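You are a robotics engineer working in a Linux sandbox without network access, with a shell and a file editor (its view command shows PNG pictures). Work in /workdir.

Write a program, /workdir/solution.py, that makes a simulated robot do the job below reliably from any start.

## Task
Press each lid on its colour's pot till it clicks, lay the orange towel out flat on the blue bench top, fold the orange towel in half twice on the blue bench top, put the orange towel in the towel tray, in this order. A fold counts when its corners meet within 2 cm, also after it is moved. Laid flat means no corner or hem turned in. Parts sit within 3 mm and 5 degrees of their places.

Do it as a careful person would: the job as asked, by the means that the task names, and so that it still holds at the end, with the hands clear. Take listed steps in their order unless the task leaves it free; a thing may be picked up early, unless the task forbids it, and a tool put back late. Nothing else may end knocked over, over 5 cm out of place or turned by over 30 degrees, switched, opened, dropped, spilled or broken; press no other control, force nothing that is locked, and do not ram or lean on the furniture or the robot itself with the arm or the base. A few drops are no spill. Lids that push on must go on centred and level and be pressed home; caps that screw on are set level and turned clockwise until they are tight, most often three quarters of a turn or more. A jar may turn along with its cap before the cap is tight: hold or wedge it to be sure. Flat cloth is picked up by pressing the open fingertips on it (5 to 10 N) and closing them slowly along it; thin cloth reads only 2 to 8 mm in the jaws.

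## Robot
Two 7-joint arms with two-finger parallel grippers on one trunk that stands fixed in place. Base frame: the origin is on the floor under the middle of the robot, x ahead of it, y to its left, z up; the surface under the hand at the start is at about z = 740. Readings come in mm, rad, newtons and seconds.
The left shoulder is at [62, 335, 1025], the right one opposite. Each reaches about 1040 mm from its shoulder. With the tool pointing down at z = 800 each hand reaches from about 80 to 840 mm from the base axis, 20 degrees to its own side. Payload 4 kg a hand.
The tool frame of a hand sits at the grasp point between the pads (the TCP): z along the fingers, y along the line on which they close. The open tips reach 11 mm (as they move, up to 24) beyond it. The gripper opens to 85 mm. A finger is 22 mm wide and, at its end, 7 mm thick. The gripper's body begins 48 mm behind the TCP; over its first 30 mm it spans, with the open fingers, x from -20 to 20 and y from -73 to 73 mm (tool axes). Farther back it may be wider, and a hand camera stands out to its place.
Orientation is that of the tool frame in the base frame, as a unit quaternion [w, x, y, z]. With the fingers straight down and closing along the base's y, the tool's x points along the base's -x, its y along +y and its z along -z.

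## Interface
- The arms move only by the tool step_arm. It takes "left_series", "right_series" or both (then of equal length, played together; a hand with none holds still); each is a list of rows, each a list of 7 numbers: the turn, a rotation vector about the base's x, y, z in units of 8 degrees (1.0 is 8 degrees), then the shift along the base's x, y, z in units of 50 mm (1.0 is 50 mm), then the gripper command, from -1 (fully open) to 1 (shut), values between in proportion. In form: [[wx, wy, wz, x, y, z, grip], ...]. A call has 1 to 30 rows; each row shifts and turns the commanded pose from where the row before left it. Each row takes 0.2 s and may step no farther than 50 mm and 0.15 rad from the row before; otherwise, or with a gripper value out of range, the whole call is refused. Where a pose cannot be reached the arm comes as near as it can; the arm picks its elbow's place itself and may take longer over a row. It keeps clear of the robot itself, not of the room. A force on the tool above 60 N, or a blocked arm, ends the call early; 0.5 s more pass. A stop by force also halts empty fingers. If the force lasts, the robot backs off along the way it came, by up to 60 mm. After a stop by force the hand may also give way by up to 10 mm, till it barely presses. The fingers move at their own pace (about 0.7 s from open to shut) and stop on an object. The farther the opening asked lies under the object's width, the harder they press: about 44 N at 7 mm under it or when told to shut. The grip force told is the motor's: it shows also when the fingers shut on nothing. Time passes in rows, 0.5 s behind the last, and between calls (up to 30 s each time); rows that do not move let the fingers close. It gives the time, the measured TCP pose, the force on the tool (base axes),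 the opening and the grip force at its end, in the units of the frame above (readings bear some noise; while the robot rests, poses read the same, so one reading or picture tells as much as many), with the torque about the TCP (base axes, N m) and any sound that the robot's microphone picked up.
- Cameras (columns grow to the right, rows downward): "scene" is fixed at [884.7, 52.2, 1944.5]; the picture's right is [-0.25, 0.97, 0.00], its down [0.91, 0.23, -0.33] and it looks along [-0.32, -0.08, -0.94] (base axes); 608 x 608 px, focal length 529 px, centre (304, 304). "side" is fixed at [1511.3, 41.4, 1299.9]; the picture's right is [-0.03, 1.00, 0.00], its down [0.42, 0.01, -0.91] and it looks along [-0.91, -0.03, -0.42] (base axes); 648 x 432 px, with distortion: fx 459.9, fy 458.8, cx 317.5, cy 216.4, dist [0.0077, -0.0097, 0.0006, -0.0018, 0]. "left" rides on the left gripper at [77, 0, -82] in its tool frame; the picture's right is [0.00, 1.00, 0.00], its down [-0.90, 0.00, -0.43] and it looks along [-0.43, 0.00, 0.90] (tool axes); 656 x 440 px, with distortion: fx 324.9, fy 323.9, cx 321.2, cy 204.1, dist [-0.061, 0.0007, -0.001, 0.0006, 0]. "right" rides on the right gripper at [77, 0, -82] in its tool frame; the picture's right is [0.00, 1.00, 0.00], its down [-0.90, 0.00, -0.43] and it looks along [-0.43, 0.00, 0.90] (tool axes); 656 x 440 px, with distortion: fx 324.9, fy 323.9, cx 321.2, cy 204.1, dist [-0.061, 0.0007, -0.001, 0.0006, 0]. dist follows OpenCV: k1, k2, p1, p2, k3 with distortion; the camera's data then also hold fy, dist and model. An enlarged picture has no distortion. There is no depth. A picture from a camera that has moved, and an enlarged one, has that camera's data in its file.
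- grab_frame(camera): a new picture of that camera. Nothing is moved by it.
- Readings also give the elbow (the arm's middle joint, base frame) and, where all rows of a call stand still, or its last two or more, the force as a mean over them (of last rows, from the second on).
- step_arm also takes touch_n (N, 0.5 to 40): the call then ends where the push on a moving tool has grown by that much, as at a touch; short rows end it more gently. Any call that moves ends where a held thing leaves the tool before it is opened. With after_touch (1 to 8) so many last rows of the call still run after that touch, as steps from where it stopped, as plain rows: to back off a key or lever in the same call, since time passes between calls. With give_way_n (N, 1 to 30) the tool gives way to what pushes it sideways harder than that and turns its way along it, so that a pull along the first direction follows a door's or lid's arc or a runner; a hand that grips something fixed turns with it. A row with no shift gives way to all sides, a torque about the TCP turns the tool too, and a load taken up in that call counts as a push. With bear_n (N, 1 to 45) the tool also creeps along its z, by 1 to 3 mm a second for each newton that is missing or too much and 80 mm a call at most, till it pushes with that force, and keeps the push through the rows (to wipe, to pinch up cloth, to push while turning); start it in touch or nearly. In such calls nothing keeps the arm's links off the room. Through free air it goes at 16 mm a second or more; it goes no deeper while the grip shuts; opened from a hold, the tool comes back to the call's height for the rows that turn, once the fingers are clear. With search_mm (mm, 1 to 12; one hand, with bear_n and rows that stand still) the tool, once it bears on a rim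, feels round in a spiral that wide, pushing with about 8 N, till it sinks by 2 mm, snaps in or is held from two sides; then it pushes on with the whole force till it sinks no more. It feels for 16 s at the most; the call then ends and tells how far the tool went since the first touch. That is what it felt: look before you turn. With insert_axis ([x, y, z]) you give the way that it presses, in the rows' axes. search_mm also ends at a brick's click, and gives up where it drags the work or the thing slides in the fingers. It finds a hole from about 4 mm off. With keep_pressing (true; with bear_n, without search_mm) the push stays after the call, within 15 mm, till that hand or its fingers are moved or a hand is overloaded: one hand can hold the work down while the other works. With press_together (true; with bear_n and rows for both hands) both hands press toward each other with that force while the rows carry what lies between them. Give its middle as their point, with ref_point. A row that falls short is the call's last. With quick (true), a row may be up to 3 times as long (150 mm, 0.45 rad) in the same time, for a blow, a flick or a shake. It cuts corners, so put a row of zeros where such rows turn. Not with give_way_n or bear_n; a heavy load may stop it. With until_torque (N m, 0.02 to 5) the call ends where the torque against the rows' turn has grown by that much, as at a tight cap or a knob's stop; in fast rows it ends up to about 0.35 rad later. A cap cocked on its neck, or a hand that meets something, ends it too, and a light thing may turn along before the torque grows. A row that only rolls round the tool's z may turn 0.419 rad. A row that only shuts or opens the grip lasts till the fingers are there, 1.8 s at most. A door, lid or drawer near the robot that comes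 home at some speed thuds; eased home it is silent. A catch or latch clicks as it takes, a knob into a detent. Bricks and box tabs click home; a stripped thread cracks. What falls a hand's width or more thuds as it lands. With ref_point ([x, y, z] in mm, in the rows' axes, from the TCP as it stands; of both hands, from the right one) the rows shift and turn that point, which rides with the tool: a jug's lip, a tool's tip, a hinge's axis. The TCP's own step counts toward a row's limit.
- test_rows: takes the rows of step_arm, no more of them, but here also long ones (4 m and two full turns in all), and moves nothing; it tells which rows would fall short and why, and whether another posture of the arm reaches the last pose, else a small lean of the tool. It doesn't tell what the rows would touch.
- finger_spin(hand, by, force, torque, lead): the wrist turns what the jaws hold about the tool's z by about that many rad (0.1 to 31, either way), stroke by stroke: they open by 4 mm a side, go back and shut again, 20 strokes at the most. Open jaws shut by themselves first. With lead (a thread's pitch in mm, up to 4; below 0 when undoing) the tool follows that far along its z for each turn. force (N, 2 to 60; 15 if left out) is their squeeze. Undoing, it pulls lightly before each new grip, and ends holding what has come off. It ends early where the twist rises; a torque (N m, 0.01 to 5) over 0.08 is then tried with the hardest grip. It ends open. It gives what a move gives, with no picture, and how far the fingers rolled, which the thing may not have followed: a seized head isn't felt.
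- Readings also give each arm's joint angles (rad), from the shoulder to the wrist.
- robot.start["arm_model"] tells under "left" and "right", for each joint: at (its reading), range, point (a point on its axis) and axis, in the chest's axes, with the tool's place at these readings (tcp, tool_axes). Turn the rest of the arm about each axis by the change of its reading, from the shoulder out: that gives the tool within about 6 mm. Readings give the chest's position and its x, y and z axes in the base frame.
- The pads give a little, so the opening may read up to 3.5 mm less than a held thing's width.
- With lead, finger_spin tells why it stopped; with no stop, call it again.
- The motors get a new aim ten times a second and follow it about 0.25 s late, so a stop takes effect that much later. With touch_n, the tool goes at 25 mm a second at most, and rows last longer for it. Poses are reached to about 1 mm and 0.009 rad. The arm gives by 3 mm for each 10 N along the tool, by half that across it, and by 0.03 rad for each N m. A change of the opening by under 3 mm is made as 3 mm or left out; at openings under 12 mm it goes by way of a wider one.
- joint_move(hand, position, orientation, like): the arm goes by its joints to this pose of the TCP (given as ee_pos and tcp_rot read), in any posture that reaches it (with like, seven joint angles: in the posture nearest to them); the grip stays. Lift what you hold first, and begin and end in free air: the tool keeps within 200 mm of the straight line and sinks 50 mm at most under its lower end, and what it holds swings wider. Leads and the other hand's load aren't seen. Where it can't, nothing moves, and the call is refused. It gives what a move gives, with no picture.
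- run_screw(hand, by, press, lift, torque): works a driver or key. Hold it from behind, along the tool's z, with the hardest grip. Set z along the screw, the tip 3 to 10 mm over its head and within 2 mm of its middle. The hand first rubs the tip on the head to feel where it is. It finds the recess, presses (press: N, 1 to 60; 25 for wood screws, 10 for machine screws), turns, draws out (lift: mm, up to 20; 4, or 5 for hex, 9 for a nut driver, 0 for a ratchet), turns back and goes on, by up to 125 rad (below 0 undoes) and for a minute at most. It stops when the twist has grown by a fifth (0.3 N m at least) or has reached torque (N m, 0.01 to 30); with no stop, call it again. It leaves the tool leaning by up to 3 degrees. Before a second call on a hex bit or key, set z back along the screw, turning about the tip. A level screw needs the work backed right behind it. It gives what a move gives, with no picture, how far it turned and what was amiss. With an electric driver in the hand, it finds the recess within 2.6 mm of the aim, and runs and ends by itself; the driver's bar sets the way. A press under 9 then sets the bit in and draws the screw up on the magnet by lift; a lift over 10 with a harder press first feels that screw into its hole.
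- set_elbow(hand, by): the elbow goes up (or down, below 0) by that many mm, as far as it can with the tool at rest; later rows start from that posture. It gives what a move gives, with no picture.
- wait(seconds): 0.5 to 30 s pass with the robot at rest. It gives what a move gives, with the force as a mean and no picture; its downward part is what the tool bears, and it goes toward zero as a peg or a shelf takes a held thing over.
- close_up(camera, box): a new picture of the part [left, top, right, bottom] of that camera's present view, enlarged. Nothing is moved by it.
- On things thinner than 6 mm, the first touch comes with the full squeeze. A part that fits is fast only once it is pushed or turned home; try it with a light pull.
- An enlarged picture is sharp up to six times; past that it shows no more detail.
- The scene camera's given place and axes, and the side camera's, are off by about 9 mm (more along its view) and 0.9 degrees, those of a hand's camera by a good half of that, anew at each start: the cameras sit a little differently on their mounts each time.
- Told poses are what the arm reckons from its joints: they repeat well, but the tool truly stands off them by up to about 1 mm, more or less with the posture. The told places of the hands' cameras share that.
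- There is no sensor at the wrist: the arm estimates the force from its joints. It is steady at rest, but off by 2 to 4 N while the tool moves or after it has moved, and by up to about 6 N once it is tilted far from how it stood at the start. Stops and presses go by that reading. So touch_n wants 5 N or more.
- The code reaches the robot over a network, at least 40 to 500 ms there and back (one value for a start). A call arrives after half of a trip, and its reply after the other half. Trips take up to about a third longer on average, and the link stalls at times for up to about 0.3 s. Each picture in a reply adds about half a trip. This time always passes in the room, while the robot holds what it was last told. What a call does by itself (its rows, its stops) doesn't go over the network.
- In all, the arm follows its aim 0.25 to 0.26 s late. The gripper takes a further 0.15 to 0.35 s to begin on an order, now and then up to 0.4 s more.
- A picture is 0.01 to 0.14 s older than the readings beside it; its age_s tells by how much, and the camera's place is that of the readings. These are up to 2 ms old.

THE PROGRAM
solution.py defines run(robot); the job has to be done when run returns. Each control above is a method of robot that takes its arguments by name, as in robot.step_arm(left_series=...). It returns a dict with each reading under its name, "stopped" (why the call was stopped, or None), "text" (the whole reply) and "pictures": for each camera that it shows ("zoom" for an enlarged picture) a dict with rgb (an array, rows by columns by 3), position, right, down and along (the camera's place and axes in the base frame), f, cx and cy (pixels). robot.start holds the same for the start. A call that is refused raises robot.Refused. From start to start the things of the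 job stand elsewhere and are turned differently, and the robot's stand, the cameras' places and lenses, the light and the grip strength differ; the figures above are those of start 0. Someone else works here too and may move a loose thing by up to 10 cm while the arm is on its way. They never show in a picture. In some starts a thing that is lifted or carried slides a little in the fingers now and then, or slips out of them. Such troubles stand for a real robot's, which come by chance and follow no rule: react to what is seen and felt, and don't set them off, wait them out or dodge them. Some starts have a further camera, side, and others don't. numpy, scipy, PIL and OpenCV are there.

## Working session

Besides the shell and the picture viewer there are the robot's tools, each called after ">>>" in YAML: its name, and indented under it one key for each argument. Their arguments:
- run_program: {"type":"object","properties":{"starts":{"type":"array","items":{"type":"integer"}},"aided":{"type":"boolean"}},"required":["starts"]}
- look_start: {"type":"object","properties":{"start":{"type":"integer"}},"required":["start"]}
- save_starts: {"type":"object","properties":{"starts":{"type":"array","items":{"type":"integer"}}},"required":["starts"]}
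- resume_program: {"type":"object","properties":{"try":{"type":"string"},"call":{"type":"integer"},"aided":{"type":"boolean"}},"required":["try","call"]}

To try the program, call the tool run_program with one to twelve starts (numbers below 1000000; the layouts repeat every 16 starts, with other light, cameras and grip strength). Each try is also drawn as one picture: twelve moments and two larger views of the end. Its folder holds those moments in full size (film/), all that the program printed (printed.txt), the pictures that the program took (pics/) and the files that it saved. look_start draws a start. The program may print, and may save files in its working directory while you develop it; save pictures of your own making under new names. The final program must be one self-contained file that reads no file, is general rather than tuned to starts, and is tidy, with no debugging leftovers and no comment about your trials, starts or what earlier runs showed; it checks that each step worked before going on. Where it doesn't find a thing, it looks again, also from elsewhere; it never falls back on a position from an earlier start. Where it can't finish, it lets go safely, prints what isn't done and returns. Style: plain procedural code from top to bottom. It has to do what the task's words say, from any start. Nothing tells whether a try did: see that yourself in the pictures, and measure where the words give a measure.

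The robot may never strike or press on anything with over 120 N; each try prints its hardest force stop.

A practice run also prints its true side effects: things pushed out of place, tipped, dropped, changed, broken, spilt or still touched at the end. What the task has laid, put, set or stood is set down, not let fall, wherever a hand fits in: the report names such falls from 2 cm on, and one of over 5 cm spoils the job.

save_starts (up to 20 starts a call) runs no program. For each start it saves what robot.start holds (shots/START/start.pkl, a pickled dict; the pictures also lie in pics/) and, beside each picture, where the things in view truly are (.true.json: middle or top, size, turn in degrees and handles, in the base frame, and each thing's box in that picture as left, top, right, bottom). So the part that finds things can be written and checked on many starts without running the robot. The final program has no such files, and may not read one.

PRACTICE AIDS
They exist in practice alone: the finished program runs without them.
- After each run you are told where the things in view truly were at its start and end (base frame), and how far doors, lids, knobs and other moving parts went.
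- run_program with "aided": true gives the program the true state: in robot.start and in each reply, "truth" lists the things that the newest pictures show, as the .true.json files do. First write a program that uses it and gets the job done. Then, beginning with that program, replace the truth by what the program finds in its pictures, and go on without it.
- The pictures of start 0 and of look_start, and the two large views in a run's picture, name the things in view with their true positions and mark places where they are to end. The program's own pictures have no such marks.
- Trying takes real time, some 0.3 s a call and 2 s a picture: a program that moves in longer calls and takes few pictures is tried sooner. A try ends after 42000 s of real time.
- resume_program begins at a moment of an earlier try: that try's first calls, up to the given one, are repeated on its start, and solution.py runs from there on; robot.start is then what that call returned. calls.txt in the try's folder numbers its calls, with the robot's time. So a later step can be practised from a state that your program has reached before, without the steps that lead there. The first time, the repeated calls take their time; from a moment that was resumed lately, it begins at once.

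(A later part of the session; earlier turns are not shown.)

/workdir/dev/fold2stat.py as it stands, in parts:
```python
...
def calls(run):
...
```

```bash
cd /workdir && cat > dev/zstat.py <<'E'
import glob,sys,collections,numpy as np
S=collections.defaultdict(list)
for run in sorted(glob.glob('/workdir/runs/'+sys.argv[1])):
    print(run[-3:]); line=''
    for l in open(run+'/trace.txt'):
        if l.startswith('## Z '):
            tag,v=l[5:].split('|'); tag=tag.split(); v=eval(v)
            f=lambda v:'('+' '.join(f'{x:3.0f}' for x in v)+')'
            if tag[0]=='fold1': print('  fold1 t-b',f(v[:3]),'T-B',f(v[6:9])); continue
            if tag[1]=='hang':
                if line: print(line)
                line=f'  {tag[0]:10s} w{v[9]:.1f} hang {f(v[:3])}'
            else:
                line+=f' {tag[1]} {f(v[:3])} b{f(v[3:6])}'; S[tag[0],tag[1]].append(v[:3])
        elif l.startswith('## corner'): line+=' a'+l.split(']')[1].split()[0]
        elif l.startswith(('## MOST','## meet')): line+=' '+l[3:].strip()
    print(line)
for k,v in S.items():
    v=np.array(v); print(k,len(v),'mean',np.round(v.mean(0)),'median dist',np.median(np.linalg.norm(v,axis=1)).round(),np.sort(np.linalg.norm(v,axis=1)).round().astype(int).tolist())
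E
python3 dev/zstat.py '118_*'
```

```text
224
  fold1 t-b ( -3   1   4) T-B ( -3  -2   2)
  base       w3.2 hang (-13 -11  14) laid (-18  16  -4) b( 21 -127   5) a10.3
  long       w3.2 hang (-15  -1  12) laid (-22  20  -2) b( 21 -240   3) a10.7 back (-24  18  -2) b( 31 -109   3)
  fast       w3.2 hang (-19  10  12) laid (-20  17  -3) b( 29 -119   4)
  light      w3.2 hang (-20  11  11) laid (-23  25  -3) b( 21 -130   4)
  base       w3.2 hang (-17   4  12) laid (-20  17  -4) b( 24 -129   5) a11.1
  hemlead    w3.2 hang (-16   1  12) laid (-17  20  -3) b(  6 -142   4) a1.5
  steep      w3.2 hang (-18   1  14) laid (-23  23  -3) b( 26 -131   4)
  slack      w3.2 hang (-20   5  12) laid (-19  14  -5) b( 17 -126   6)
  taut       w3.2 hang (-17   4  13) laid (-21  18  -2) b( 27 -130   3)
  Lhigh      w3.2 hang (-22  -6  11) laid (-21  15  -3) b( 73 -118   4) a43.5
  xplus      w3.2 hang (-19   0  13) laid (-17  17  -5) b(  2 -112   6)
  xminus     w3.2 hang (-22  13  11) laid (-26  22  -3) b( 49 -142   4)
  mid        w3.2 hang (-18  -3  13) laid (-23  24  -2) b( 18 -181   3) a7.6 back (-22  24  -2) b( -1 -97   3)
  long       w3.2 hang (-18   1  12) laid (-25  23  -2) b( 24 -243   3) a11.5 back (-28  19  -2) b( 36 -109   3) a18.4 down (-27  20  -2) b( -4 -36   3) end (-28  20   0) b(-14  -4   1) MOST 34 meet 36.1 149.6
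225
  fold1 t-b ( -3   1   2) T-B ( -4   2   4)
  base       w4.3 hang (-21  10  10) laid (-28  24   1) b( 57 -112   1) a10.6
  long       w4.3 hang (-15  -5  10) laid (-26  21   1) b( 50 -236   1) a-43.9 back (-20  26   1) b( -8 -66   1)
  xminus     w4.3 hang (-13  -7   9) laid (-31  23   0) b( 74 -125   1)
  creaselead w4.3 hang (-14  -8  13) laid (-33  22   1) b( 74 -90   1)
  Lhigh      w4.3 hang (-31   1   5) laid (-37  13   1) b(102 -107   1) a9.4
  xplus      w4.3 hang (-25  -8  11) laid (-31  31   1) b( 33 -107   1)
  base       w4.3 hang (-25  -8  11) laid (-39  30   1) b( 59 -121   1) a11.7
  hemlead    w4.7 hang (-26  12  10) laid (-32  32   1) b( 30 -142   1) a-22.2
  fast       w4.3 hang (-24   3  10) laid (-40  28   0) b( 62 -116   1)
  light      w4.3 hang (-28   7   9) laid (-32  30   1) b( 54 -128   1)
  taut       w4.3 hang (-25   5  10) laid (-34  26   1) b( 56 -119   1)
  mid        w4.3 hang (-27   6  10) laid (-33  30   1) b( 55 -190   1) a-8.1 back (-24  37   1) b( -5 -74   1)
  steep      w4.3 hang (-24   0  10) laid (-30  30   1) b( 54 -125   1)
  slack      w4.3 hang (-27   4  10) laid (-42  42   1) b( 50 -132   1)
  Rhigh      w4.3 hang ( -8 -13  12) laid (-31  35   1) b( -2 -101   1)
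  base       w4.3 hang (-24   2  10) laid (-31  27   1) b( 54 -124   1) a23.6
  long       w4.3 hang (-24  -3  11) laid (-31  25   1) b( 55 -239   1) a-46.5 back (-23  31   1) b( -8 -66   1)
  mid        w4.3 hang (-22  -7  10) laid (-29  28   1) b( 55 -192   1) a-10.4 back (-20  34   1) b( -5 -72   1)
  base       w4.3 hang (-23  -3  11) laid (-29  25   1) b( 52 -122   1) a23.4
  long       w4.3 hang (-23  -4  10) laid (-29  22   1) b( 56 -238   1) a-43.9 back (-22  28   1) b( -7 -65   1) a4.1 down (-22  29   0) b(-11 -31   1) end (-21  29   1) b(-14   3   1) MOST 46 meet 46.3 152.7
226

227
  fold1 t-b ( -8   0   1) T-B ( -4   3   0)
  base       w3.2 hang (-18   0  13) laid (-24  21  -1) b( 44 -109   2) a23.8
  long       w3.2 hang (-17   1  13) laid (-28  23  -1) b( 47 -234   2) a-45.6 back (-21  29  -2) b(-14 -64   3)
  taut       w3.2 hang (-14  -2  13) laid (-17  15  -3) b( 38 -108   4)
  light      w3.2 hang (-13   0  13) laid (-16  16  -5) b( 32 -115   6)
  hemlead    w3.2 hang (-14  10  11) laid (-15  18  -3) b( 17 -134   4) a-14.0
  steep      w3.2 hang (-17   7  12) laid (-18  16  -4) b( 36 -115   5)
  base       w3.2 hang (-18  12  12) laid (-17  15  -5) b( 36 -116   6) a30.7
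  Rhigh      w3.2 hang (-17  20  14) laid (-22  42  -2) b(-18 -95   3)
  Lhigh      w3.2 hang (-25  13  10) laid (-29  16  -2) b(100 -110   3) a-38.8
  mid        w3.2 hang (-14  -3  14) laid (-25  25  -3) b( 43 -182   4) a40.4 back (-18  28  -3) b(-11 -70   4)
  fast       w3.2 hang (-16   0  13) laid (-18  15  -4) b( 35 -96   5)
  creaselead w3.2 hang (-16  -5  14) laid (-23  15  -2) b( 49 -87   3)
  xminus     w3.2 hang (-13   1  14) laid (-24  19  -2) b( 58 -122   3)
  xplus      w3.2 hang (-15  -3  14) laid (-19  25  -2) b( 22 -101   3)
  slack      w3.2 hang (-13  -3  15) laid (-27  30  -2) b( 30 -119   3)
  base       w3.2 hang (-15  -2  14) laid (-23  26  -2) b( 36 -115   3) a24.9
  long       w3.2 hang (-14  -3  14) laid (-29  24  -3) b( 50 -237   4) a-46.5 back (-20  30  -3) b(-16 -62   4)
  long       w3.2 hang (-15   0  14) laid (-26  21  -2) b( 48 -234   3) a-44.6 back (-19  26  -3) b(-13 -62   4) a2.1 down (-18  26  -2) b(-12 -28   3) end (-19  27   0) b(-14   6   1) MOST 33 meet 46.7 152.5
229
  fold1 t-b ( -7  -2   1) T-B ( -6  -2   2)
  base       w4.4 hang ( -9  -5  10) laid (-16  12  -3) b( 22 -121   4) a12.0
  long       w4.4 hang ( -8  -5   9) laid (-17  17  -2) b( 22 -239   3) a-33.6 back (-15  19  -2) b(-11 -82   3)
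  taut       w4.4 hang (-11   0  10) laid (-17  14  -2) b( 23 -123   3)
  xminus     w4.4 hang (-14  12   9) laid (-18  11  -3) b( 46 -136   4)
  fast       w4.4 hang (-12   3   9) laid (-16  13  -3) b( 21 -113   4)
  creaselead w4.4 hang (-13  -2  11) laid (-19  10  -3) b( 39 -107   4)
  slack      w4.4 hang (-16  12   8) laid (-15  12  -3) b( 14 -126   4)
  Lhigh      w4.4 hang (-17  -6   9) laid (-20  12  -2) b( 70 -115   3) a2.8
  light      w4.4 hang (-17  13   8) laid (-16  18  -1) b( 16 -128   2)
  base       w4.4 hang (-14   6   9) laid (-17  13  -3) b( 22 -126   4) a10.3
  Rhigh      w4.4 hang (-16  23   9) laid (-23  29   0) b(-25 -102   1)
  xplus      w4.4 hang (-12  -1   9) laid (-15  15  -3) b(  3 -111   4)
  hemlead    w4.4 hang (-17   6  11) laid (-18  20  -1) b(  5 -137   2) a1.8
  mid        w3.9 hang (-16  -1  11) laid (-20  22   0) b( 16 -181   1) a7.9 back (-20  23   0) b( -3 -95   1)
  steep      w3.9 hang (-13  -6  13) laid (-21  21   0) b( 26 -130   1)
  base       w3.9 hang (-12  -3  12) laid (-19  15  -2) b( 24 -127   3) a10.6
  long       w3.9 hang (-13   0  11) laid (-21  20   0) b( 21 -240   1) a-32.4 back (-18  23   0) b(-12 -80   1) a1.3 down (-18  24   0) b(-14 -33   1) end (-18  24   0) b(-13  -1   1) MOST 32 meet 32.6 152.4
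231
  fold1 t-b (  2   0   2) T-B ( -1   0   2)
  base       w3.2 hang (-21   6  12) laid (-17  20  -4) b( 20 -129   7) a9.1
  long       w3.2 hang (-20  16  13) laid (-22  25  -2) b( 24 -240   5) a24.3 back (-18  28  -2) b(-12 -82   5)
  slack      w3.2 hang (-30  22  10) laid (-17  18  -5) b( 14 -129   9)
  base       w3.2 hang (-21  16  12) laid (-18  21  -3) b( 20 -132   7) a8.6
  taut       w3.2 hang (-22  18  13) laid (-19  23  -2) b( 24 -134   6)
  Rhigh      w3.2 hang (-19  22  15) laid (-22  43  -1) b(-26 -115   4)
  steep      w3.2 hang (-19  16  11) laid (-22  26   0) b( 27 -136   4)
  xplus      w3.2 hang (-20  15  12) laid (-15  22  -4) b(  2 -117   8)
  hemlead    w3.2 hang (-17  23  12) laid (-15  25  -2) b(  1 -145   6) a-1.0
  fast       w3.2 hang (-20  14  11) laid (-20  23  -2) b( 23 -126   6)
  xminus     w3.2 hang (-23  17  11) laid (-22  22  -1) b( 44 -144   5)
  creaselead w3.2 hang (-23   8  11) laid (-22  21  -2) b( 34 -112   6)
  Lhigh      w3.2 hang (-20  10   8) laid (-19  17  -4) b( 68 -124   8) a59.1
  light      w3.2 hang (-22  16  11) laid (-18  27  -1) b( 16 -129   5)
  mid        w3.2 hang (-22  19  12) laid (-20  27  -1) b( 16 -184   5) a4.4 back (-19  28   0) b( -1 -102   4)
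  base       w3.2 hang (-21  16  11) laid (-18  21  -4) b( 21 -134   8) a7.4
  long       w3.2 hang (-21  16  12) laid (-22  26  -1) b( 24 -244   5) a-39.8 back (-17  29  -1) b(-12 -81   5)
  mid        w3.2 hang (-22  15  11) laid (-20  28   0) b( 16 -186   4) a5.3 back (-19  28   0) b( -3 -97   4)
  base       w3.2 hang (-22  20  12) laid (-19  22  -2) b( 22 -136   6) a9.4
  long       w3.2 hang (-22  19  13) laid (-22  26  -1) b( 25 -244   5) a-39.5 back (-17  29   0) b(-13 -81   4)
  mid        w3.2 hang (-21  16  13) laid (-20  28   0) b( 16 -183   4) a4.4 back (-19  29   0) b( -2 -99   4)
  long       w3.2 hang (-20  16  13) laid (-22  26   0) b( 25 -244   4) a-39.0 back (-18  30   0) b(-12 -81   4) a0.4 down (-17  31  -1) b(-13 -35   4) end (-17  31   2) b(-12  -2   2) MOST 35 meet 34.9 151.2
232
  fold1 t-b ( -2  -3   0) T-B ( -3   0   2)
  base       w3.9 hang (-14   2  17) laid (-13  31  15) b( 26 -122   2) a9.1
  long       w3.9 hang ( -9  -5  16) laid (-18  27  16) b( 39 -236   2) a-29.5 back (-11  31  17) b(-13 -69   2)
  hemlead    w3.9 hang ( -8   8  18) laid (-10  25   9) b( 11 -140   4) a3.7
  mid        w3.9 hang ( -7  -3  18) laid (-14  29  14) b( 25 -178   2) a10.4 back (-14  29  14) b(  4 -92   2)
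  steep      w3.9 hang ( -6  -3  18) laid (-16  30  13) b( 28 -128   2)
  creaselead w3.9 hang ( -7  -6  19) laid (-21  27  12) b( 45 -105   2)
  Rhigh      w3.9 hang ( -9  -7  17) laid (-11  41  14) b(-22 -96   2)
  base       w3.9 hang ( -7  -3  18) laid (-15  24  11) b( 31 -126   3) a11.1
  xminus     w3.9 hang ( -7  -3  16) laid (-19  25  11) b( 51 -136   2)
  slack      w3.9 hang ( -8  -3  17) laid (-13  19   7) b( 22 -125   6)
  taut       w3.9 hang ( -8   1  19) laid (-16  26  12) b( 32 -124   2)
  light      w3.9 hang ( -7  -3  18) laid (-15  30  15) b( 27 -125   2)
  fast       w3.9 hang ( -7  -3  17) laid (-15  26  10) b( 28 -120   2)
  xplus      w3.9 hang ( -7  -3  17) laid (-10  23   8) b(  8 -111   5)
  Lhigh      w3.9 hang (-15   1  17) laid (-18  21  10) b( 76 -115   3) a5.5
  base       w3.9 hang ( -9  -2  18) laid (-15  24  12) b( 30 -128   3) a12.0
  long       w3.9 hang ( -8  -3  18) laid (-17  25  13) b( 35 -236   3) a-29.0 back (-11  28  14) b(-12 -70   2)
  long       w3.6 hang ( -8  -1  18) laid (-18  27  14) b( 38 -237   2) a-31.8 back (-11  31  14) b(-13 -68   2) a0.1 down (-11  31  15) b(-15 -32   2) end (-15  29   9) b(-12   1   1) MOST 34 meet 33.6 152.7
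233
  fold1 t-b ( -4   1   1) T-B ( -1   2   1)
  base       w3.5 hang (-17  17  10) laid (-16  31   2) b( 52 -124   1) a23.4
  long       w3.5 hang (-13  15  10) laid (-19  28   2) b( 57 -236   1) a-41.8 back ( -9  32   2) b(-14 -52   1)
  mid        w3.5 hang (-11  11  11) laid (-16  26   2) b( 48 -174   1) a23.9 back ( -8  28   2) b(-10 -64   1)
  light      w3.5 hang (-10  13  11) laid (-12  27   2) b( 44 -120   1)
  taut       w3.5 hang ( -6   9   9) laid (-15  35   2) b( 50 -121   1)
  xplus      w3.5 hang ( -3   1  10) laid (-10  30   2) b( 31 -109   1)
  Lhigh      w3.5 hang ( -7   5  10) laid ( -9  38   0) b( 81 -121   1) a3.4
  slack      w3.5 hang ( -1   3   8) laid (-15  36   2) b( 36 -130   1)
  creaselead w3.5 hang (-10  13  11) laid (-24  37   1) b( 68 -103   1)
  steep      w3.5 hang ( -1   5  10) laid (-14  34   2) b( 50 -130   1)
  base       w3.5 hang ( -4   4   9) laid (-15  31   2) b( 48 -124   1) a20.8
  fast       w3.5 hang ( -4   3   9) laid (-11  30   2) b( 45 -114   1)
  hemlead    w3.5 hang ( -4   2   9) laid ( -9  31   2) b( 25 -144   1) a6.0
  Rhigh      w3.5 hang ( -8  17   9) laid (-18  40   1) b( -4 -105   1)
  xminus     w3.5 hang ( -6   2  10) laid (-19  33   2) b( 69 -135   1)
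  base       w3.5 hang ( -7   0  11) laid (-16  33   2) b( 48 -127   1) a21.4
  long       w3.5 hang ( -7   0  12) laid (-17  27   2) b( 56 -235   1) a-41.8 back ( -8  31   2) b(-13 -57   1)
  mid        w3.5 hang ( -7   1  11) laid (-12  26   2) b( 43 -175   1) a20.4 back (-15  25   2) b( 25 -92   1)
  base       w3.5 hang ( -7   2  12) laid (-15  31   2) b( 47 -123   1) a19.7
  long       w3.5 hang ( -8   4  10) laid (-16  24   2) b( 54 -234   1) a-39.6 back ( -8  28   2) b(-12 -54   1)
  long       w3.5 hang ( -6   1  11) laid (-15  24   2) b( 55 -235   1) a-40.4 back ( -7  27   2) b(-13 -55   1) a-1.6 down ( -7  27   2) b(-11 -32   1) end ( -8  28   1) b( -9  -2   1) MOST 29 meet 30.6 151.0
234

236

238
  fold1 t-b ( -3   2   4) T-B ( -3   2   1)
  base       w5.2 hang ( -2   7  -2) laid ( -2   4  -5) b( 13 -107   6) a6.3
  long       w5.2 hang (  0  10  -3) laid ( -8  13  -2) b( 23 -227   3) a13.2 back (-11  11  -3) b( 29 -94   4)
  mid        w5.2 hang ( -1  11  -3) laid ( -7  14  -2) b( 14 -169   3) a6.7 back ( -7  15  -2) b(  0 -98   3)
  light      w5.2 hang (  0  10  -3) laid ( -5  18  -1) b( 12 -116   2)
  base       w5.2 hang (  1  11  -3) laid ( -2  10  -3) b( 13 -116   4) a8.3
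  steep      w5.2 hang (  2   6  -2) laid ( -2  11  -2) b( 12 -110   3)
  fast       w5.2 hang (  1   7  -3) laid ( -3  13  -1) b( 18 -106   2)
  taut       w5.2 hang (  1   5  -2) laid ( -3  11  -2) b( 16 -112   3)
  xplus      w5.2 hang (  2   7  -3) laid ( -1   8  -4) b( -8 -97   5)
  creaselead w5.2 hang ( -3   7  -2) laid ( -5  10  -3) b( 26 -99   4)
  Lhigh      w5.2 hang (  0   7  -1) laid ( -2   5  -4) b( 58 -105   5) a45.0
  long       w5.2 hang ( -1  13  -3) laid ( -5  10  -3) b( 10 -225   4) a13.5 back ( -7   9  -4) b( 22 -97   5) a17.2 down ( -6   9  -4) b( -0 -34   5) end ( -7   9   0) b( -6  -4   1) MOST 31 meet 4.5 148.0
239
  fold1 t-b ( -4   0   1) T-B ( -2   1   4)
  base       w4.3 hang ( -4  -1  -2) laid ( -2   2  -1) b( 25 -104   2) a15.2
  long       w4.3 hang (  2   1  -3) laid ( -4   7  -1) b( 27 -221   2) a-11.5 back ( -3   7  -1) b( -9 -72   2)
  xplus      w4.3 hang (  2   2  -2) laid ( -1   5  -1) b(  7 -90   2)
  light      w4.3 hang (  2   1  -3) laid ( -1   6  -2) b( 19 -104   3)
  base       w4.3 hang (  1   1  -3) laid ( -1   8  -2) b( 24 -109   3) a13.1
  Lhigh      w4.3 hang (  2   1  -2) laid (  3   1  -2) b( 67 -90   3) a4.3
  steep      w4.3 hang (  3   2  -3) laid (  0   5  -2) b( 21 -110   3)
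  taut       w4.3 hang (  2   1  -2) laid ( -2   9  -2) b( 23 -109   3)
  xminus     w4.3 hang (  3   1  -2) laid (  2   1  -2) b( 40 -117   3)
  fast       w4.3 hang (  2   2  -3) laid (  2   0  -2) b( 20 -97   3)
  creaselead w4.3 hang (  2   2  -2) laid ( -2  10  -2) b( 35 -90   3)
  Rhigh      w4.3 hang (  5   5  -3) laid ( -2   5  -1) b(-32 -74   2)
  hemlead    w4.3 hang (  1   1  -3) laid ( -1   8  -1) b(  2 -127   2) a1.8
  mid        w4.3 hang (  1   1  -2) laid ( -1   4  -2) b( 18 -158   3) a8.2 back (  0   4  -2) b(  1 -93   3)
  slack      w4.1 hang (  1   1  -2) laid (  1   3  -2) b( 16 -114   3)
  base       w4.1 hang (  1   2  -2) laid (  0   8  -2) b( 22 -111   3) a13.2
  long       w4.1 hang (  2   1  -1) laid (  0   2  -2) b( 20 -219   3) a-7.9 back (  0   2  -2) b( -7 -75   3)
  mid        w4.1 hang (  0   2  -2) laid ( -2   2  -1) b( 16 -158   2) a7.0 back ( -1   3  -1) b( -1 -92   2)
  base       w4.1 hang (  1   1  -2) laid ( -1   3  -1) b( 22 -109   2) a12.0
  long       w4.1 hang (  1   1  -1) laid ( -1   3  -2) b( 23 -221   3) a-10.7 back ( -1   3  -1) b( -9 -74   2)
  long       w4.1 hang (  0   1  -2) laid ( -2   3  -2) b( 24 -220   3) a-8.9 back ( -2   2  -1) b(-10 -71   2) a0.4 down ( -1   3  -3) b(-12 -32   4) end ( -1   3  -3) b(-11   1   4) MOST 11 meet 5.0 143.0
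('base', 'laid') 29 mean [-16.  19.  -0.] median dist 28.0 [3, 3, 7, 8, 8, 11, 20, 22, 23, 24, 24, 27, 27, 28, 28, 29, 30, 31, 32, 34, 34, 35, 35, 37, 37, 37, 38, 41, 49]
('long', 'laid') 27 mean [-18.  20.   1.] median dist 33.0 [3, 4, 4, 8, 12, 15, 24, 28, 29, 29, 30, 32, 33, 33, 33, 33, 34, 34, 34, 34, 34, 35, 36, 36, 36, 38, 40]
('long', 'back') 27 mean [-14.  22.   1.] median dist 33.0 [3, 3, 3, 8, 12, 16, 24, 28, 29, 29, 30, 32, 32, 33, 33, 33, 33, 34, 34, 34, 35, 36, 36, 36, 36, 37, 39]
('fast', 'laid') 9 mean [-16.  18.  -0.] median dist 26.0 [3, 13, 21, 24, 26, 31, 32, 32, 49]
('light', 'laid') 9 mean [-15.  22.   1.] median dist 30.0 [6, 19, 23, 24, 30, 32, 34, 37, 44]
('hemlead', 'laid') 8 mean [-15.  22.   0.] median dist 28.0 [8, 24, 26, 27, 28, 29, 32, 45]
('steep', 'laid') 9 mean [-16.  22.   1.] median dist 33.0 [5, 11, 24, 30, 33, 34, 36, 37, 42]
('slack', 'laid') 8 mean [-18.  22.  -1.] median dist 25.0 [4, 19, 24, 24, 25, 39, 40, 59]
('taut', 'laid') 9 mean [-16.  20.   0.] median dist 28.0 [9, 12, 22, 23, 28, 30, 33, 38, 43]
('Lhigh', 'laid') 9 mean [-17.  15.  -1.] median dist 26.0 [4, 7, 23, 26, 26, 29, 33, 39, 39]
('xplus', 'laid') 9 mean [-13.  20.  -1.] median dist 26.0 [5, 9, 21, 25, 26, 27, 31, 32, 44]
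('xminus', 'laid') 8 mean [-20.  20.   0.] median dist 32.0 [3, 21, 31, 31, 33, 34, 38, 39]
('mid', 'laid') 14 mean [-17.  22.   1.] median dist 33.0 [3, 5, 16, 29, 30, 31, 33, 34, 34, 34, 35, 35, 40, 45]
('mid', 'back') 14 mean [-15.  24.   1.] median dist 33.0 [3, 4, 17, 29, 29, 30, 33, 33, 34, 34, 35, 35, 39, 44]
('long', 'down') 9 mean [-14.  22.   1.] median dist 32.0 [4, 12, 28, 30, 32, 34, 35, 36, 36]
('long', 'end') 9 mean [-15.  22.   1.] median dist 33.0 [4, 11, 29, 30, 33, 34, 34, 35, 36]
('creaselead', 'laid') 8 mean [-19.  19.   0.] median dist 29.0 [10, 12, 22, 28, 30, 36, 40, 44]
('Rhigh', 'laid') 7 mean [-18.  34.   2.] median dist 45.0 [5, 37, 44, 45, 47, 47, 48]
```

```bash
cd /workdir && cat > dev/gripz.py <<'E'
"""per right grip of fold 2: geometry before, and the layers' offset when hanging"""
import sys,glob,re,numpy as np
from fold2stat import calls,f
for run in sorted(sum([glob.glob('/workdir/runs/'+a) for a in sys.argv[1:]],[])):
    try: C=calls(run)
    except FileNotFoundError: continue
    top=None
    for i,c in enumerate(C):
        if c['tw'] is None: continue
        if any(n=='STAGE flat' for n in c['notes']): top=set(np.argsort(c['tw'][:,0])[:2])
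        if any(n=='STAGE fold1' for n in c['notes']) and top:
            o=c['tw']; R=set(np.argsort(o[:,1])[:2])
            try: T=(R&top).pop(); B=(R-top).pop(); t=(top-R).pop(); b=({0,1,2,3}-R-top).pop()
            except KeyError: continue
            head=f"{run[-12:-9]}/{run[-3:]}@{c['n']} T-B{f(o[T]-o[B])}"; n=0; prev=c
            for d in C[i+1:]:
                N=' '.join(d['notes']); o=d['tw']
                if 'LOST' in N: break
                if 'REPORT down' in N: p,w=d['P']['r']; n+=1; down=f" dn z{p[2]:3.0f} w{w:3.0f} T{f(o[T]-p)} B{f(o[B]-p)}"
                if 'REPORT shut' in N: p,w=d['P']['r']; shut=f" sh z{p[2]:3.0f} w{w:4.1f} T{f(o[T]-p)} B{f(o[B]-p)} dt{f(o[t]-c['tw'][t])} db{f(o[b]-c['tw'][b])}"
                if 'REPORT hanging' in N or 'Z base hang' in N:
                    p,w=d['P']['r']; print(head+f' n{n}'+down+shut+f" hg w{w} T{f(o[T]-p)} B{f(o[B]-p)} t-b{f(o[t]-o[b])}"); break
E
cd dev && python3 gripz.py '11[3-8]_*' | cut -c1-260; cd ..; diff src_116/70_fold.py src_117/70_fold.py; diff src_114/70_fold.py src_116/70_fold.py | head -80
```

```text
113/156@262 T-B( -9   2   2) n2 dn z 22 w 56 T(-24   2 -18) B(-16   2 -21) sh z 26 w 6.9 T(-11  -1  -5) B(-13   1 -25) dt(  5   2   0) db(  5   1   0) hg w3.9 T(  6  -2  -8) B( -0  -2 -29) t-b( -3   5   3)
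113/158@252 T-B( -5   1   2) n1 dn z 20 w 56 T(-16 -12 -17) B(-11 -12 -19) sh z 25 w 6.5 T(-13  -0 -19) B( -7   1 -24) dt( -1  -6   1) db( -2  -6   0) hg w4.1 T( -2  -3 -24) B(  6  -5 -27) t-b( -7   9   9)
113/159@297 T-B( -6   1   4) n1 dn z 21 w 56 T(-16 -11 -16) B(-12 -11 -20) sh z 26 w 7.2 T(-14  -1 -19) B( -8  -1 -25) dt(  2   0   1) db(  2   0   0) hg w3.5 T( -4  -1 -22) B(  5  -3 -26) t-b( -2   1  -2)
113/160@243 T-B( -5   6   3) n3 dn z 21 w 57 T(-14  -2 -18) B(-17  -2 -20) sh z 26 w 7.6 T(-12  -1 -20) B(-18  -1 -24) dt(  6  -1   0) db(  5   0   0) hg w4.3 T( -1  -2 -23) B( -3  -2 -28) t-b( -6   9  -1)
113/161@266 T-B( -2  -1   2) n1 dn z 22 w 56 T(-14 -12 -18) B(-12 -11 -21) sh z 26 w 7.3 T(-13  -1 -20) B(-11   0 -24) dt(  9  -1   1) db(  9  -1   0) hg w4.0 T( -6  -0 -21) B( -2  -2 -28) t-b( -2   7   5)
113/162@249 T-B( -2  -5   8) n6 dn z 21 w 56 T(-20  -8 -19) B(-23  -7 -20) sh z 25 w10.1 T(-20  -1 -23) B(-22  -0 -24) dt(  3  -4   0) db(  6   1   1) hg w3.6 T(-12   0 -22) B(-10  -1 -30) t-b( 38  54  47)
113/163@274 T-B( -2   4   0) n1 dn z 21 w 56 T(-11  -6 -20) B( -9 -10 -20) sh z 26 w 3.1 T( -4   1 -12) B( -4   1 -24) dt(  4  -3   0) db(  4  -4   0) hg w3.1 T(  1  -1 -12) B(  5  -3 -26) t-b(-34  -4  33)
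113/165@254 T-B( -6  -2   2) n1 dn z 21 w 56 T(-14 -13 -18) B( -8 -11 -20) sh z 26 w 6.4 T(-12  -1 -22) B( -6   0 -25) dt(  1  -3   0) db(  1  -3   0) hg w4.5 T( -2  -2 -23) B(  8  -3 -25) t-b( -9  -7   7)
113/166@296 T-B( -4   1   3) n1 dn z 22 w 56 T(-14 -11 -17) B(-10 -12 -21) sh z 26 w 7.5 T(-11  -2 -17) B( -7  -1 -25) dt(  3  -2   0) db(  4  -2   0) hg w3.9 T( -0  -2 -19) B(  4  -4 -25) t-b( -5  -1   2)
113/167@263 T-B( -3  -2   2) n1 dn z 21 w 56 T(-16 -12 -18) B(-14 -11 -20) sh z 26 w 6.8 T(-14  -0 -19) B(-12  -0 -25) dt( -1  -2   0) db( -1  -1   0) hg w3.2 T( -4  -1 -23) B( -0  -2 -29) t-b(  5  13   0)
114/168@257 T-B( -7   0   2) n1 dn z 21 w 56 T(-15 -11 -18) B( -8 -10 -20) sh z 26 w 4.1 T(-10   1 -19) B( -4   1 -26) dt( 11  -6   0) db( 10  -6   0) hg w3.7 T( -0  -1 -21) B(  6  -1 -25) t-b( -6   0   0)
114/169@248 T-B( -1   5   1) n1 dn z 21 w 56 T(-12  -5 -19) B(-11 -11 -20) sh z 26 w 7.1 T(-12  -1 -18) B(-10  -0 -24) dt(  3  -1   0) db(  2  -1   0) hg w4.8 T( -4  -2 -21) B(  1  -2 -26) t-b( -1   6  -1)
114/169@384 T-B( -4   1   1) n1 dn z 21 w 56 T(-15  -8 -19) B(-12 -10 -20) sh z 25 w 7.6 T(-13  -1 -16) B( -9  -1 -21) dt(  1  -1   0) db(  1  -1   0) hg w4.4 T( -6  -2 -20) B(  0  -2 -23) t-b( -5   3   2)
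114/170@279 T-B( -2   1   1) n1 dn z 22 w 56 T(-13 -11 -20) B(-11 -12 -20) sh z 26 w 6.0 T( -9  -0 -18) B( -8  -0 -25) dt(  1  -3   0) db(  1  -3   0) hg w3.9 T( -0  -2 -20) B(  4  -2 -26) t-b(-10  11   5)
114/170@484 T-B( -4   8   1) n1 dn z 22 w 56 T(-13  -5 -21) B( -9 -13 -21) sh z 26 w 8.4 T(-10  -3 -12) B( -7  -2 -25) dt(  2  -3   1) db(  3  -2   0) hg w3.3 T(  4  -2 -14) B(  5  -3 -26) t-b(-12  -3  -1)
114/171@293 T-B( -5  -9   1) n1 dn z 21 w 56 T(-12 -13 -19) B( -7  -5 -20) sh z 26 w 3.7 T(-12   1 -19) B(  0   1 -16) dt(  5  -3   0) db(  6  -3   0) hg w3.7 T( -4  -1 -23) B(  5  -1 -15) t-b(  1  -4  12)
114/171@540 T-B( -5  -7   3) n1 dn z 21 w 56 T(-11 -10  -9) B( -5  -5 -13) sh z 26 w 8.1 T( -9  -3 -11) B( -1  -1 -18) dt(  5  -1   0) db(  5  -2   0) hg w2.2 T(  8  -1  -7) B(  8  -3 -26) t-b(-37  -2  33)
114/172@245 T-B( -9   6   0) n3 dn z 21 w 56 T(-18  -4 -17) B(-13  -6 -20) sh z 26 w 9.5 T(-17  -4 -13) B(-13  -2 -25) dt( 10  -3   0) db( 10  -3   0) hg w7.6 T( -9  -7 -17) B(  1  -2 -30) t-b( -9   4   7)
114/172@448 T-B( -7   3   6) n2 dn z 21 w 56 T(-10 -20 -13) B(-12 -25 -20) sh z 25 w 6.8 T( -8  -1  -8) B(-12  -1 -12) dt( -6 -18   0) db( -6 -17   0) hg w4.0 T( -3  -2 -11) B( -4  -2 -16) t-b(-13   3   2)
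114/173@463 T-B( -3  19   1) n1 dn z 21 w 56 T(-16   8 -20) B(-13 -12 -20) sh z 26 w 3.0 T(-11   0  -8) B(-10   2 -25) dt( 14  -3   0) db( 13  -2   0) hg w2.7 T( -7  -1 -12) B(  3  -2 -25) t-b( 22 -10 -17)
114/174@256 T-B( -5   3   1) n1 dn z 21 w 56 T(-13 -10 -17) B( -7 -13 -18) sh z 25 w 6.0 T( -8  -0 -17) B( -4  -0 -24) dt(  2  -3   0) db(  1  -3   0) hg w3.6 T( -1  -2 -19) B(  6  -1 -25) t-b( -5   3   2)
114/174@473 T-B( -5   2   7) n1 dn z 21 w 56 T(-11 -14 -11) B( -7 -14 -20) sh z 25 w 7.2 T( -9  -2 -12) B( -4   0 -23) dt(  0  -2   0) db(  0  -2   1) hg w4.0 T( -1  -2 -22) B(  5  -2 -27) t-b( -6  28  12)
114/176@245 T-B( -3   0   7) n1 dn z 21 w 56 T(-12 -12 -12) B( -8 -12 -20) sh z 26 w 6.0 T(-10  -0 -19) B( -6   1 -23) dt(  1  -6   0) db(  1  -4   0) hg w4.0 T( -2  -2 -21) B(  4  -2 -23) t-b( -2  21   3)
114/177@245 T-B( -2  -1   4) n1 dn z 21 w 56 T(-13 -13 -16) B(-11 -11 -20) sh z 26 w 4.8 T(-12   1 -18) B(-10   2 -25) dt(  5  -3   0) db(  6  -2   0) hg w4.5 T( -6  -1 -20) B( -2  -1 -26) t-b( -6   0  10)
114/177@396 T-B( -3  -4   0) n2 dn z 21 w 56 T(-15   7 -15) B(-11 -10 -20) sh z 26 w 3.5 T(-16   1 -11) B( -9   2 -25) dt( -6 -12   0) db( -2  -4   0) hg w3.2 T(-13   0 -14) B( -2  -1 -26) t-b(-14  10  13)
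114/178@303 T-B( -3   1   2) n1 dn z 21 w 56 T(-10  -8 -11) B( -7  -9 -13) sh z 26 w 3.0 T( -8   0   4) B(  4   1  -6) dt( -1  -2   0) db( -1  -2   0) hg w3.0 T( -8   1   1) B(  5  -0  -5) t-b( -7  29  -3)
114/178@493 T-B( -4  -1   3) n1 dn z 21 w 56 T(-11 -10 -15) B( -7 -10 -20) sh z 26 w 8.0 T(-10  -1 -19) B( -6  -1 -24) dt(  0  -1   1) db(  0  -1   1) hg w4.9 T( -4  -2 -22) B(  3  -2 -26) t-b( -1   2   2)
114/179@276 T-B( -5  -1   0) n1 dn z 21 w 56 T(-13  -9 -20) B( -8  -8 -20) sh z 25 w 2.9 T( -4   1 -11) B( -4   1 -23) dt(  2  -6   0) db(  2  -6   0) hg w2.9 T( -1  -0 -12) B(  3  -1 -24) t-b(-12  17  -5)
114/179@554 T-B(  7  17  11) n1 dn z 21 w 56 T( -1   6  -6) B(-10 -12 -19) sh z 25 w 4.9 T(  2   2  -6) B( -9   0 -23) dt( -1  -4   0) db( -2  -4   0) hg w2.3 T(  2   1  -5) B( -2  -1 -24) t-b(-20  27   3)
116/180@357 T-B( -5  -6   4) n2 dn z 20 w 62 T(-14  -1 -17) B(-14   5 -19) sh z 26 w 4.8 T(-12   2 -21) B(-12   0 -22) dt(  3   3   1) db(  2   3   0) hg w3.3 T( -5  -2 -24) B( -6  -2 -25) t-b(-13  -4  16)
116/181@247 T-B( -5  -1   2) n1 dn z 20 w 62 T(-17  -6 -17) B(-11  -5 -19) sh z 26 w 4.8 T(-13   0 -20) B( -8   1 -25) dt(  2  -1   1) db(  2   0   0) hg w4.1 T( -4  -2 -23) B(  3  -2 -27) t-b( -2   1  -2)
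116/182@339 T-B(-14  -1  -2) n1 dn z 20 w 62 T(-12  -5  -5) B(  2  -3  -5) sh z 26 w 2.8 T( -4  -1   2) B( -4   1 -14) dt(  2  -1   0) db(  3  -1   0) hg w2.4 T( -5   0   2) B(  0  -1 -15) t-b(-31  21  40)
116/183@272 T-B( -3  -1   1) n1 dn z 21 w 62 T(-16  -8 -18) B(-13  -6 -20) sh z 27 w 6.0 T(-14  -1 -17) B(-12   0 -25) dt(  2   0   0) db(  2   1   0) hg w3.9 T( -6  -1 -20) B( -2  -2 -26) t-b( -6   1   0)
116/184@261 T-B( -4  -3   1) n1 dn z 20 w 62 T(-12  -7 -17) B( -8  -5 -19) sh z 26 w 4.0 T(-10   1 -20) B( -7   1 -25) dt(  7   1   0) db(  7   0   0) hg w4.0 T( -0  -2 -22) B(  6  -2 -26) t-b( -2  14  -1)
116/185@246 T-B( -2   3   1) n1 dn z 20 w 62 T(-12  -4 -18) B(-11  -6 -19) sh z 26 w 6.8 T( -9  -0 -20) B( -8  -0 -25) dt( 10   0   0) db( 10  -1   0) hg w4.3 T( -0  -2 -21) B(  4  -2 -25) t-b( -2   1   1)
116/186@346 T-B( -2   3   6) n1 dn z 20 w 62 T(-16  -0 -13) B(-14  -3 -19) sh z 26 w 4.0 T(-10   0   1) B( -3   2 -25) dt( 14  -3   0) db( 13  -2   0) hg w3.2 T( -6   1  -2) B(  8  -2 -23) t-b( -7  25  16)
116/187@253 T-B(-18 -14   0) n1 dn z 20 w 62 T(-13  -6 -19) B(  6   7 -19) sh z 26 w 6.0 T(-12   0 -20) B( -4   0 -25) dt(  3   0   0) db(  3   0   0) hg w4.3 T( -4  -3 -23) B(  6  -3 -27) t-b( -3  24   9)
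116/190@257 T-B( -4   2   1) n1 dn z 20 w 62 T(-15  -5 -15) B(-11  -8 -16) sh z 26 w 8.1 T(-11  -2 -18) B(-10  -2 -24) dt(  2  -2   1) db(  2  -1   0) hg w3.2 T( -2  -2 -20) B(  3  -2 -25) t-b( -5   7   1)
116/191@244 T-B( -4   6   6) n2 dn z 20 w 62 T(-12   4 -17) B( -9   2 -19) sh z 26 w 4.0 T(-12   3 -20) B(-10   3 -24) dt(  5   2   0) db(  5   2   0) hg w4.0 T( -4  -1 -22) B( -1  -1 -26) t-b( -2   6  -1)
118/224@277 T-B( -3  -2   2) n1 dn z 21 w 59 T(-17 -15 -18) B(-14 -13 -20) sh z 26 w 4.0 T(-14  -0 -14) B(-11   0 -24) dt( -1  -3  -1) db( -1  -3   0) hg w3.2 T( -6  -2 -19) B(  1  -3 -28) t-b(-13 -11  14)
118/225@259 T-B( -4   2   4) n1 dn z 20 w 59 T(-15 -10 -16) B(-11 -12 -20) sh z 25 w 4.7 T(-13   1 -17) B( -9   3 -25) dt(  0  -4   0) db(  1  -3   0) hg w4.3 T( -7  -1 -20) B( -1   0 -27) t-b(-21  10  10)
118/227@260 T-B( -4   3   0) n1 dn z 20 w 60 T(-12  -8 -19) B( -9 -11 -19) sh z 25 w 5.3 T(-11   0 -16) B( -6   1 -24) dt(  1  -4   1) db(  0  -3   0) hg w3.2 T( -6  -1 -18) B(  2  -2 -25) t-b(-18   0  13)
118/229@285 T-B( -6  -2   2) n1 dn z 21 w 59 T(-17 -13 -18) B(-11 -11 -20) sh z 26 w 4.4 T(-14   1 -21) B( -9   2 -25) dt(  1  -2   0) db(  0  -2   0) hg w4.4 T( -5  -3 -24) B(  2  -2 -26) t-b( -9  -5  10)
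118/231@276 T-B( -1   0   2) n1 dn z 20 w 60 T(-12 -14 -17) B(-11 -14 -19) sh z 26 w10.4 T(-11  -2 -20) B( -9  -3 -25) dt( -1  -2   0) db(  0  -1   0) hg w3.2 T( -6  -2 -12) B(  0  -3 -27) t-b(-21   6  12)
118/232@263 T-B( -3   0   2) n1 dn z 21 w 59 T(-18 -13 -18) B(-14 -13 -20) sh z 26 w 6.3 T(-13  -0 -19) B( -9  -0 -25) dt( -1  -5   0) db( -1  -6   0) hg w3.9 T( -3  -2 -23) B(  4  -2 -27) t-b(-14   2  17)
118/233@274 T-B( -1   2   1) n1 dn z 20 w 60 T(-13 -12 -18) B(-12 -14 -19) sh z 26 w 3.5 T(-11  -0 -17) B( -9   1 -25) dt(  4  -1   0) db(  5  -1   0) hg w3.5 T( -3  -3 -20) B(  1  -3 -26) t-b(-17  17  10)
118/238@248 T-B( -3   2   1) n1 dn z 20 w 60 T(-15 -11 -17) B(-12 -14 -18) sh z 26 w 5.9 T(-13  -1 -11) B(-11 -10 -26) dt(  2  -4   0) db(  2  -4   0) hg w5.2 T( -9  -2 -14) B(  4 -14 -34) t-b( -2   7  -2)
118/239@253 T-B( -2   1   4) n1 dn z 21 w 59 T(-12 -12 -16) B(-10 -13 -20) sh z 25 w 6.1 T(-10   0 -18) B( -2   2 -22) dt( -2  -4   0) db( -2  -5   0) hg w4.3 T( -3  -2 -20) B(  5  -2 -22) t-b( -4  -1  -2)
8,10c8,10
< EDGE_DEPTH = 46.0                    # how far in from its side the folded towel is held
< HEAD_START = 8                       # extra length for the layer that has the longer way round the second crease
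< TOWEL_TIME = 2500.0                  # seconds after which no fresh attempt at the towel is begun
---
> EDGE_DEPTH = 43.0                    # how far in from its side the folded towel is held
> TWO_HEMS = 3.4                       # the least that the jaws read with a full fold of both layers in them
> TOWEL_TIME = 3600.0                  # seconds after which no fresh attempt at the towel is begun
17c17
< FOLD_PATH = (((-148, 264), (-24, 238), (20, 216), (62, 172)), ((94, 134), (92, 126), (56, 82)), ((23, 45), (-14, 14)))
---
> FOLD_PATH = (((-148, 264), (-24, 238), (20, 216), (62, 172)), ((94, 134), (92, 126), (56, 82)), ((26, 45), (-11, 14)))
27c27,28
<     return max(-excess.min() - 20, excess.max() - 5, *(shape["ends"] - 15), *(shape["gaps"] - 14), 4 * shape["stray"] - 16) < slack
---
>     faults = [*(-excess - 20), *(excess - 5), *(shape["ends"] - 15), *(shape["gaps"] - 14), 4 * shape["stray"] - 16]
>     return max(faults) < slack
39a41
>     wider = max(0.0, np.ptp(end[:, 1]) - FOLDED_TWICE[1] - 1)
41c43
<     return neatly_folded(shape, FOLDED_TWICE, 18) and steps < 23.5 and np.ptp(end[:, 1]) < FOLDED_TWICE[1] + 9.5
---
>     return neatly_folded(shape, FOLDED_TWICE, 18) and wider < 4 and steps + 2 * wider < 23.5
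92c94
< def sweep_poses(hand, edge, inward, depth, yaw, pile, drag=0):
---
> def sweep_poses(hand, edge, inward, depth, yaw, pile):
95d96
<     On its way to that depth the fingertip drags the top layer in by `drag`.
99,100d99
<     stations = [(depth - rest, widest) for rest in range(drag, 0, -2)]
<     stations += [(depth, width) for width in np.linspace(widest, 0, round(widest / 4) + 1)]
103c102
<         for way, width in stations:
---
>         for width in np.linspace(widest, 0, round(widest / 4) + 1):
105c104
<             at = tips_pose(edge + (way - width / 2) * inward, 0, yaw, width, slant * along + tilt * inward)
---
>             at = tips_pose(edge + (depth - width / 2) * inward, 0, yaw, width, slant * along + tilt * inward)
111a111,118
> def sweep(tracks):
>     """Follows the tracks from the height at which the fingertips touched, pressing; all hands shut together."""
>     rises = {hand: [0, 0, aim[hand][2] - track[0][2]] for hand, track in tracks.items()}
>     legs = [{hand: shifted(track[max(0, len(track) - left)], rises[hand]) for hand, track in tracks.items()}
>             for left in range(max(map(len, tracks.values())) - 1, 0, -1)]
>     move({"rows": 4}, *legs, bear_n=10)
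> 
> 
138,140c145
<         rows = max(len(tracks[hand]) for hand in empty)
<         move({"rows": 4}, *[{hand: shifted(tracks[hand][max(0, len(tracks[hand]) - left)], [0, 0, aim[hand][2] - tracks[hand][0][2]])
<                              for hand in empty} for left in range(rows - 1, 0, -1)], bear_n=10)
---
>         sweep(tracks)
159c164,165
<     move({hand: shifted(aim[hand], [*(8 * outward), -16])}, {hand: shifted(low, [0, 0, 5]), "step": 6}, {hand: low}, {"rows": 2}, step=20)
---
>     move({hand: shifted(aim[hand], [*(8 * outward), -16])}, {hand: shifted(low, [0, 0, 5]), "step": 6},
>          {hand: low}, {"rows": 2}, step=20)
217c223
<         edges = {"right": (hem + 14 * line, across, EDGE_DEPTH, angle + 180, 2, HEAD_START),
---
>         edges = {"right": (hem + 14 * line, across, EDGE_DEPTH, angle + 180, 2),
219a226,228
>             if thickness("right") < TWO_HEMS:
>                 let_go(HANDS)
>                 break
224c233
<             if corners_meet(plan) and hem_heights(shape_of(plan)).max() < 15.5:
---
>             if corners_meet(plan) and hem_heights(shape_of(plan)).max() < 17.5:
252c261
<             plan = overview(400, state["tray"][0], BENCH + 6)
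---
>             plan = overview(400, state["tray"][0], BENCH + 12)
268a278
>         tell("The towel lies flat.")
273a284
>             tell("The towel is folded twice, and its corners meet.")
278a290
>             tell("That did not come out neatly; the towel is spread again.")
8,9c8,9
< CREASE_SHIFT = 1.7                   # the lower layer loses twice this to the first crease
< EDGE_DEPTH = 40.0                    # how far in from its side the folded towel is held
---
> EDGE_DEPTH = 46.0                    # how far in from its side the folded towel is held
> HEAD_START = 8                       # extra length for the layer that has the longer way round the second crease
17c17
< FOLD_PATH = (((-148, 264), (-24, 238), (20, 216), (62, 172)), ((94, 134), (92, 126), (56, 82)), ((26, 42), (-11, 9)))
---
> FOLD_PATH = (((-148, 264), (-24, 238), (20, 216), (62, 172)), ((94, 134), (92, 126), (56, 82)), ((23, 45), (-14, 14)))
58,59c58
<     ends = {hand: shape["centre"] - CREASE_SHIFT * along + SIDE[hand] * line * (TOWEL_WIDTH / 2 - GRIP_MARGIN)
<             for hand in HANDS}
---
>     ends = {hand: shape["centre"] + SIDE[hand] * line * (TOWEL_WIDTH / 2 - GRIP_MARGIN) for hand in HANDS}
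93c92
< def sweep_poses(hand, edge, inward, depth, yaw, pile):
---
> def sweep_poses(hand, edge, inward, depth, yaw, pile, drag=0):
95a95
>     On its way to that depth the fingertip drags the top layer in by `drag`.
98a99,100
>     stations = [(depth - rest, widest) for rest in range(drag, 0, -2)]
>     stations += [(depth, width) for width in np.linspace(widest, 0, round(widest / 4) + 1)]
101c103
<         for width in np.linspace(widest, 0, round(widest / 4) + 1):
---
>         for way, width in stations:
103c105
<             at = tips_pose(edge + (depth - width / 2) * inward, 0, yaw, width, slant * along + tilt * inward)
---
>             at = tips_pose(edge + (way - width / 2) * inward, 0, yaw, width, slant * along + tilt * inward)
215c217
<         edges = {"right": (hem + 14 * line, across, EDGE_DEPTH, angle + 180, 2),
---
>         edges = {"right": (hem + 14 * line, across, EDGE_DEPTH, angle + 180, 2, HEAD_START),
```

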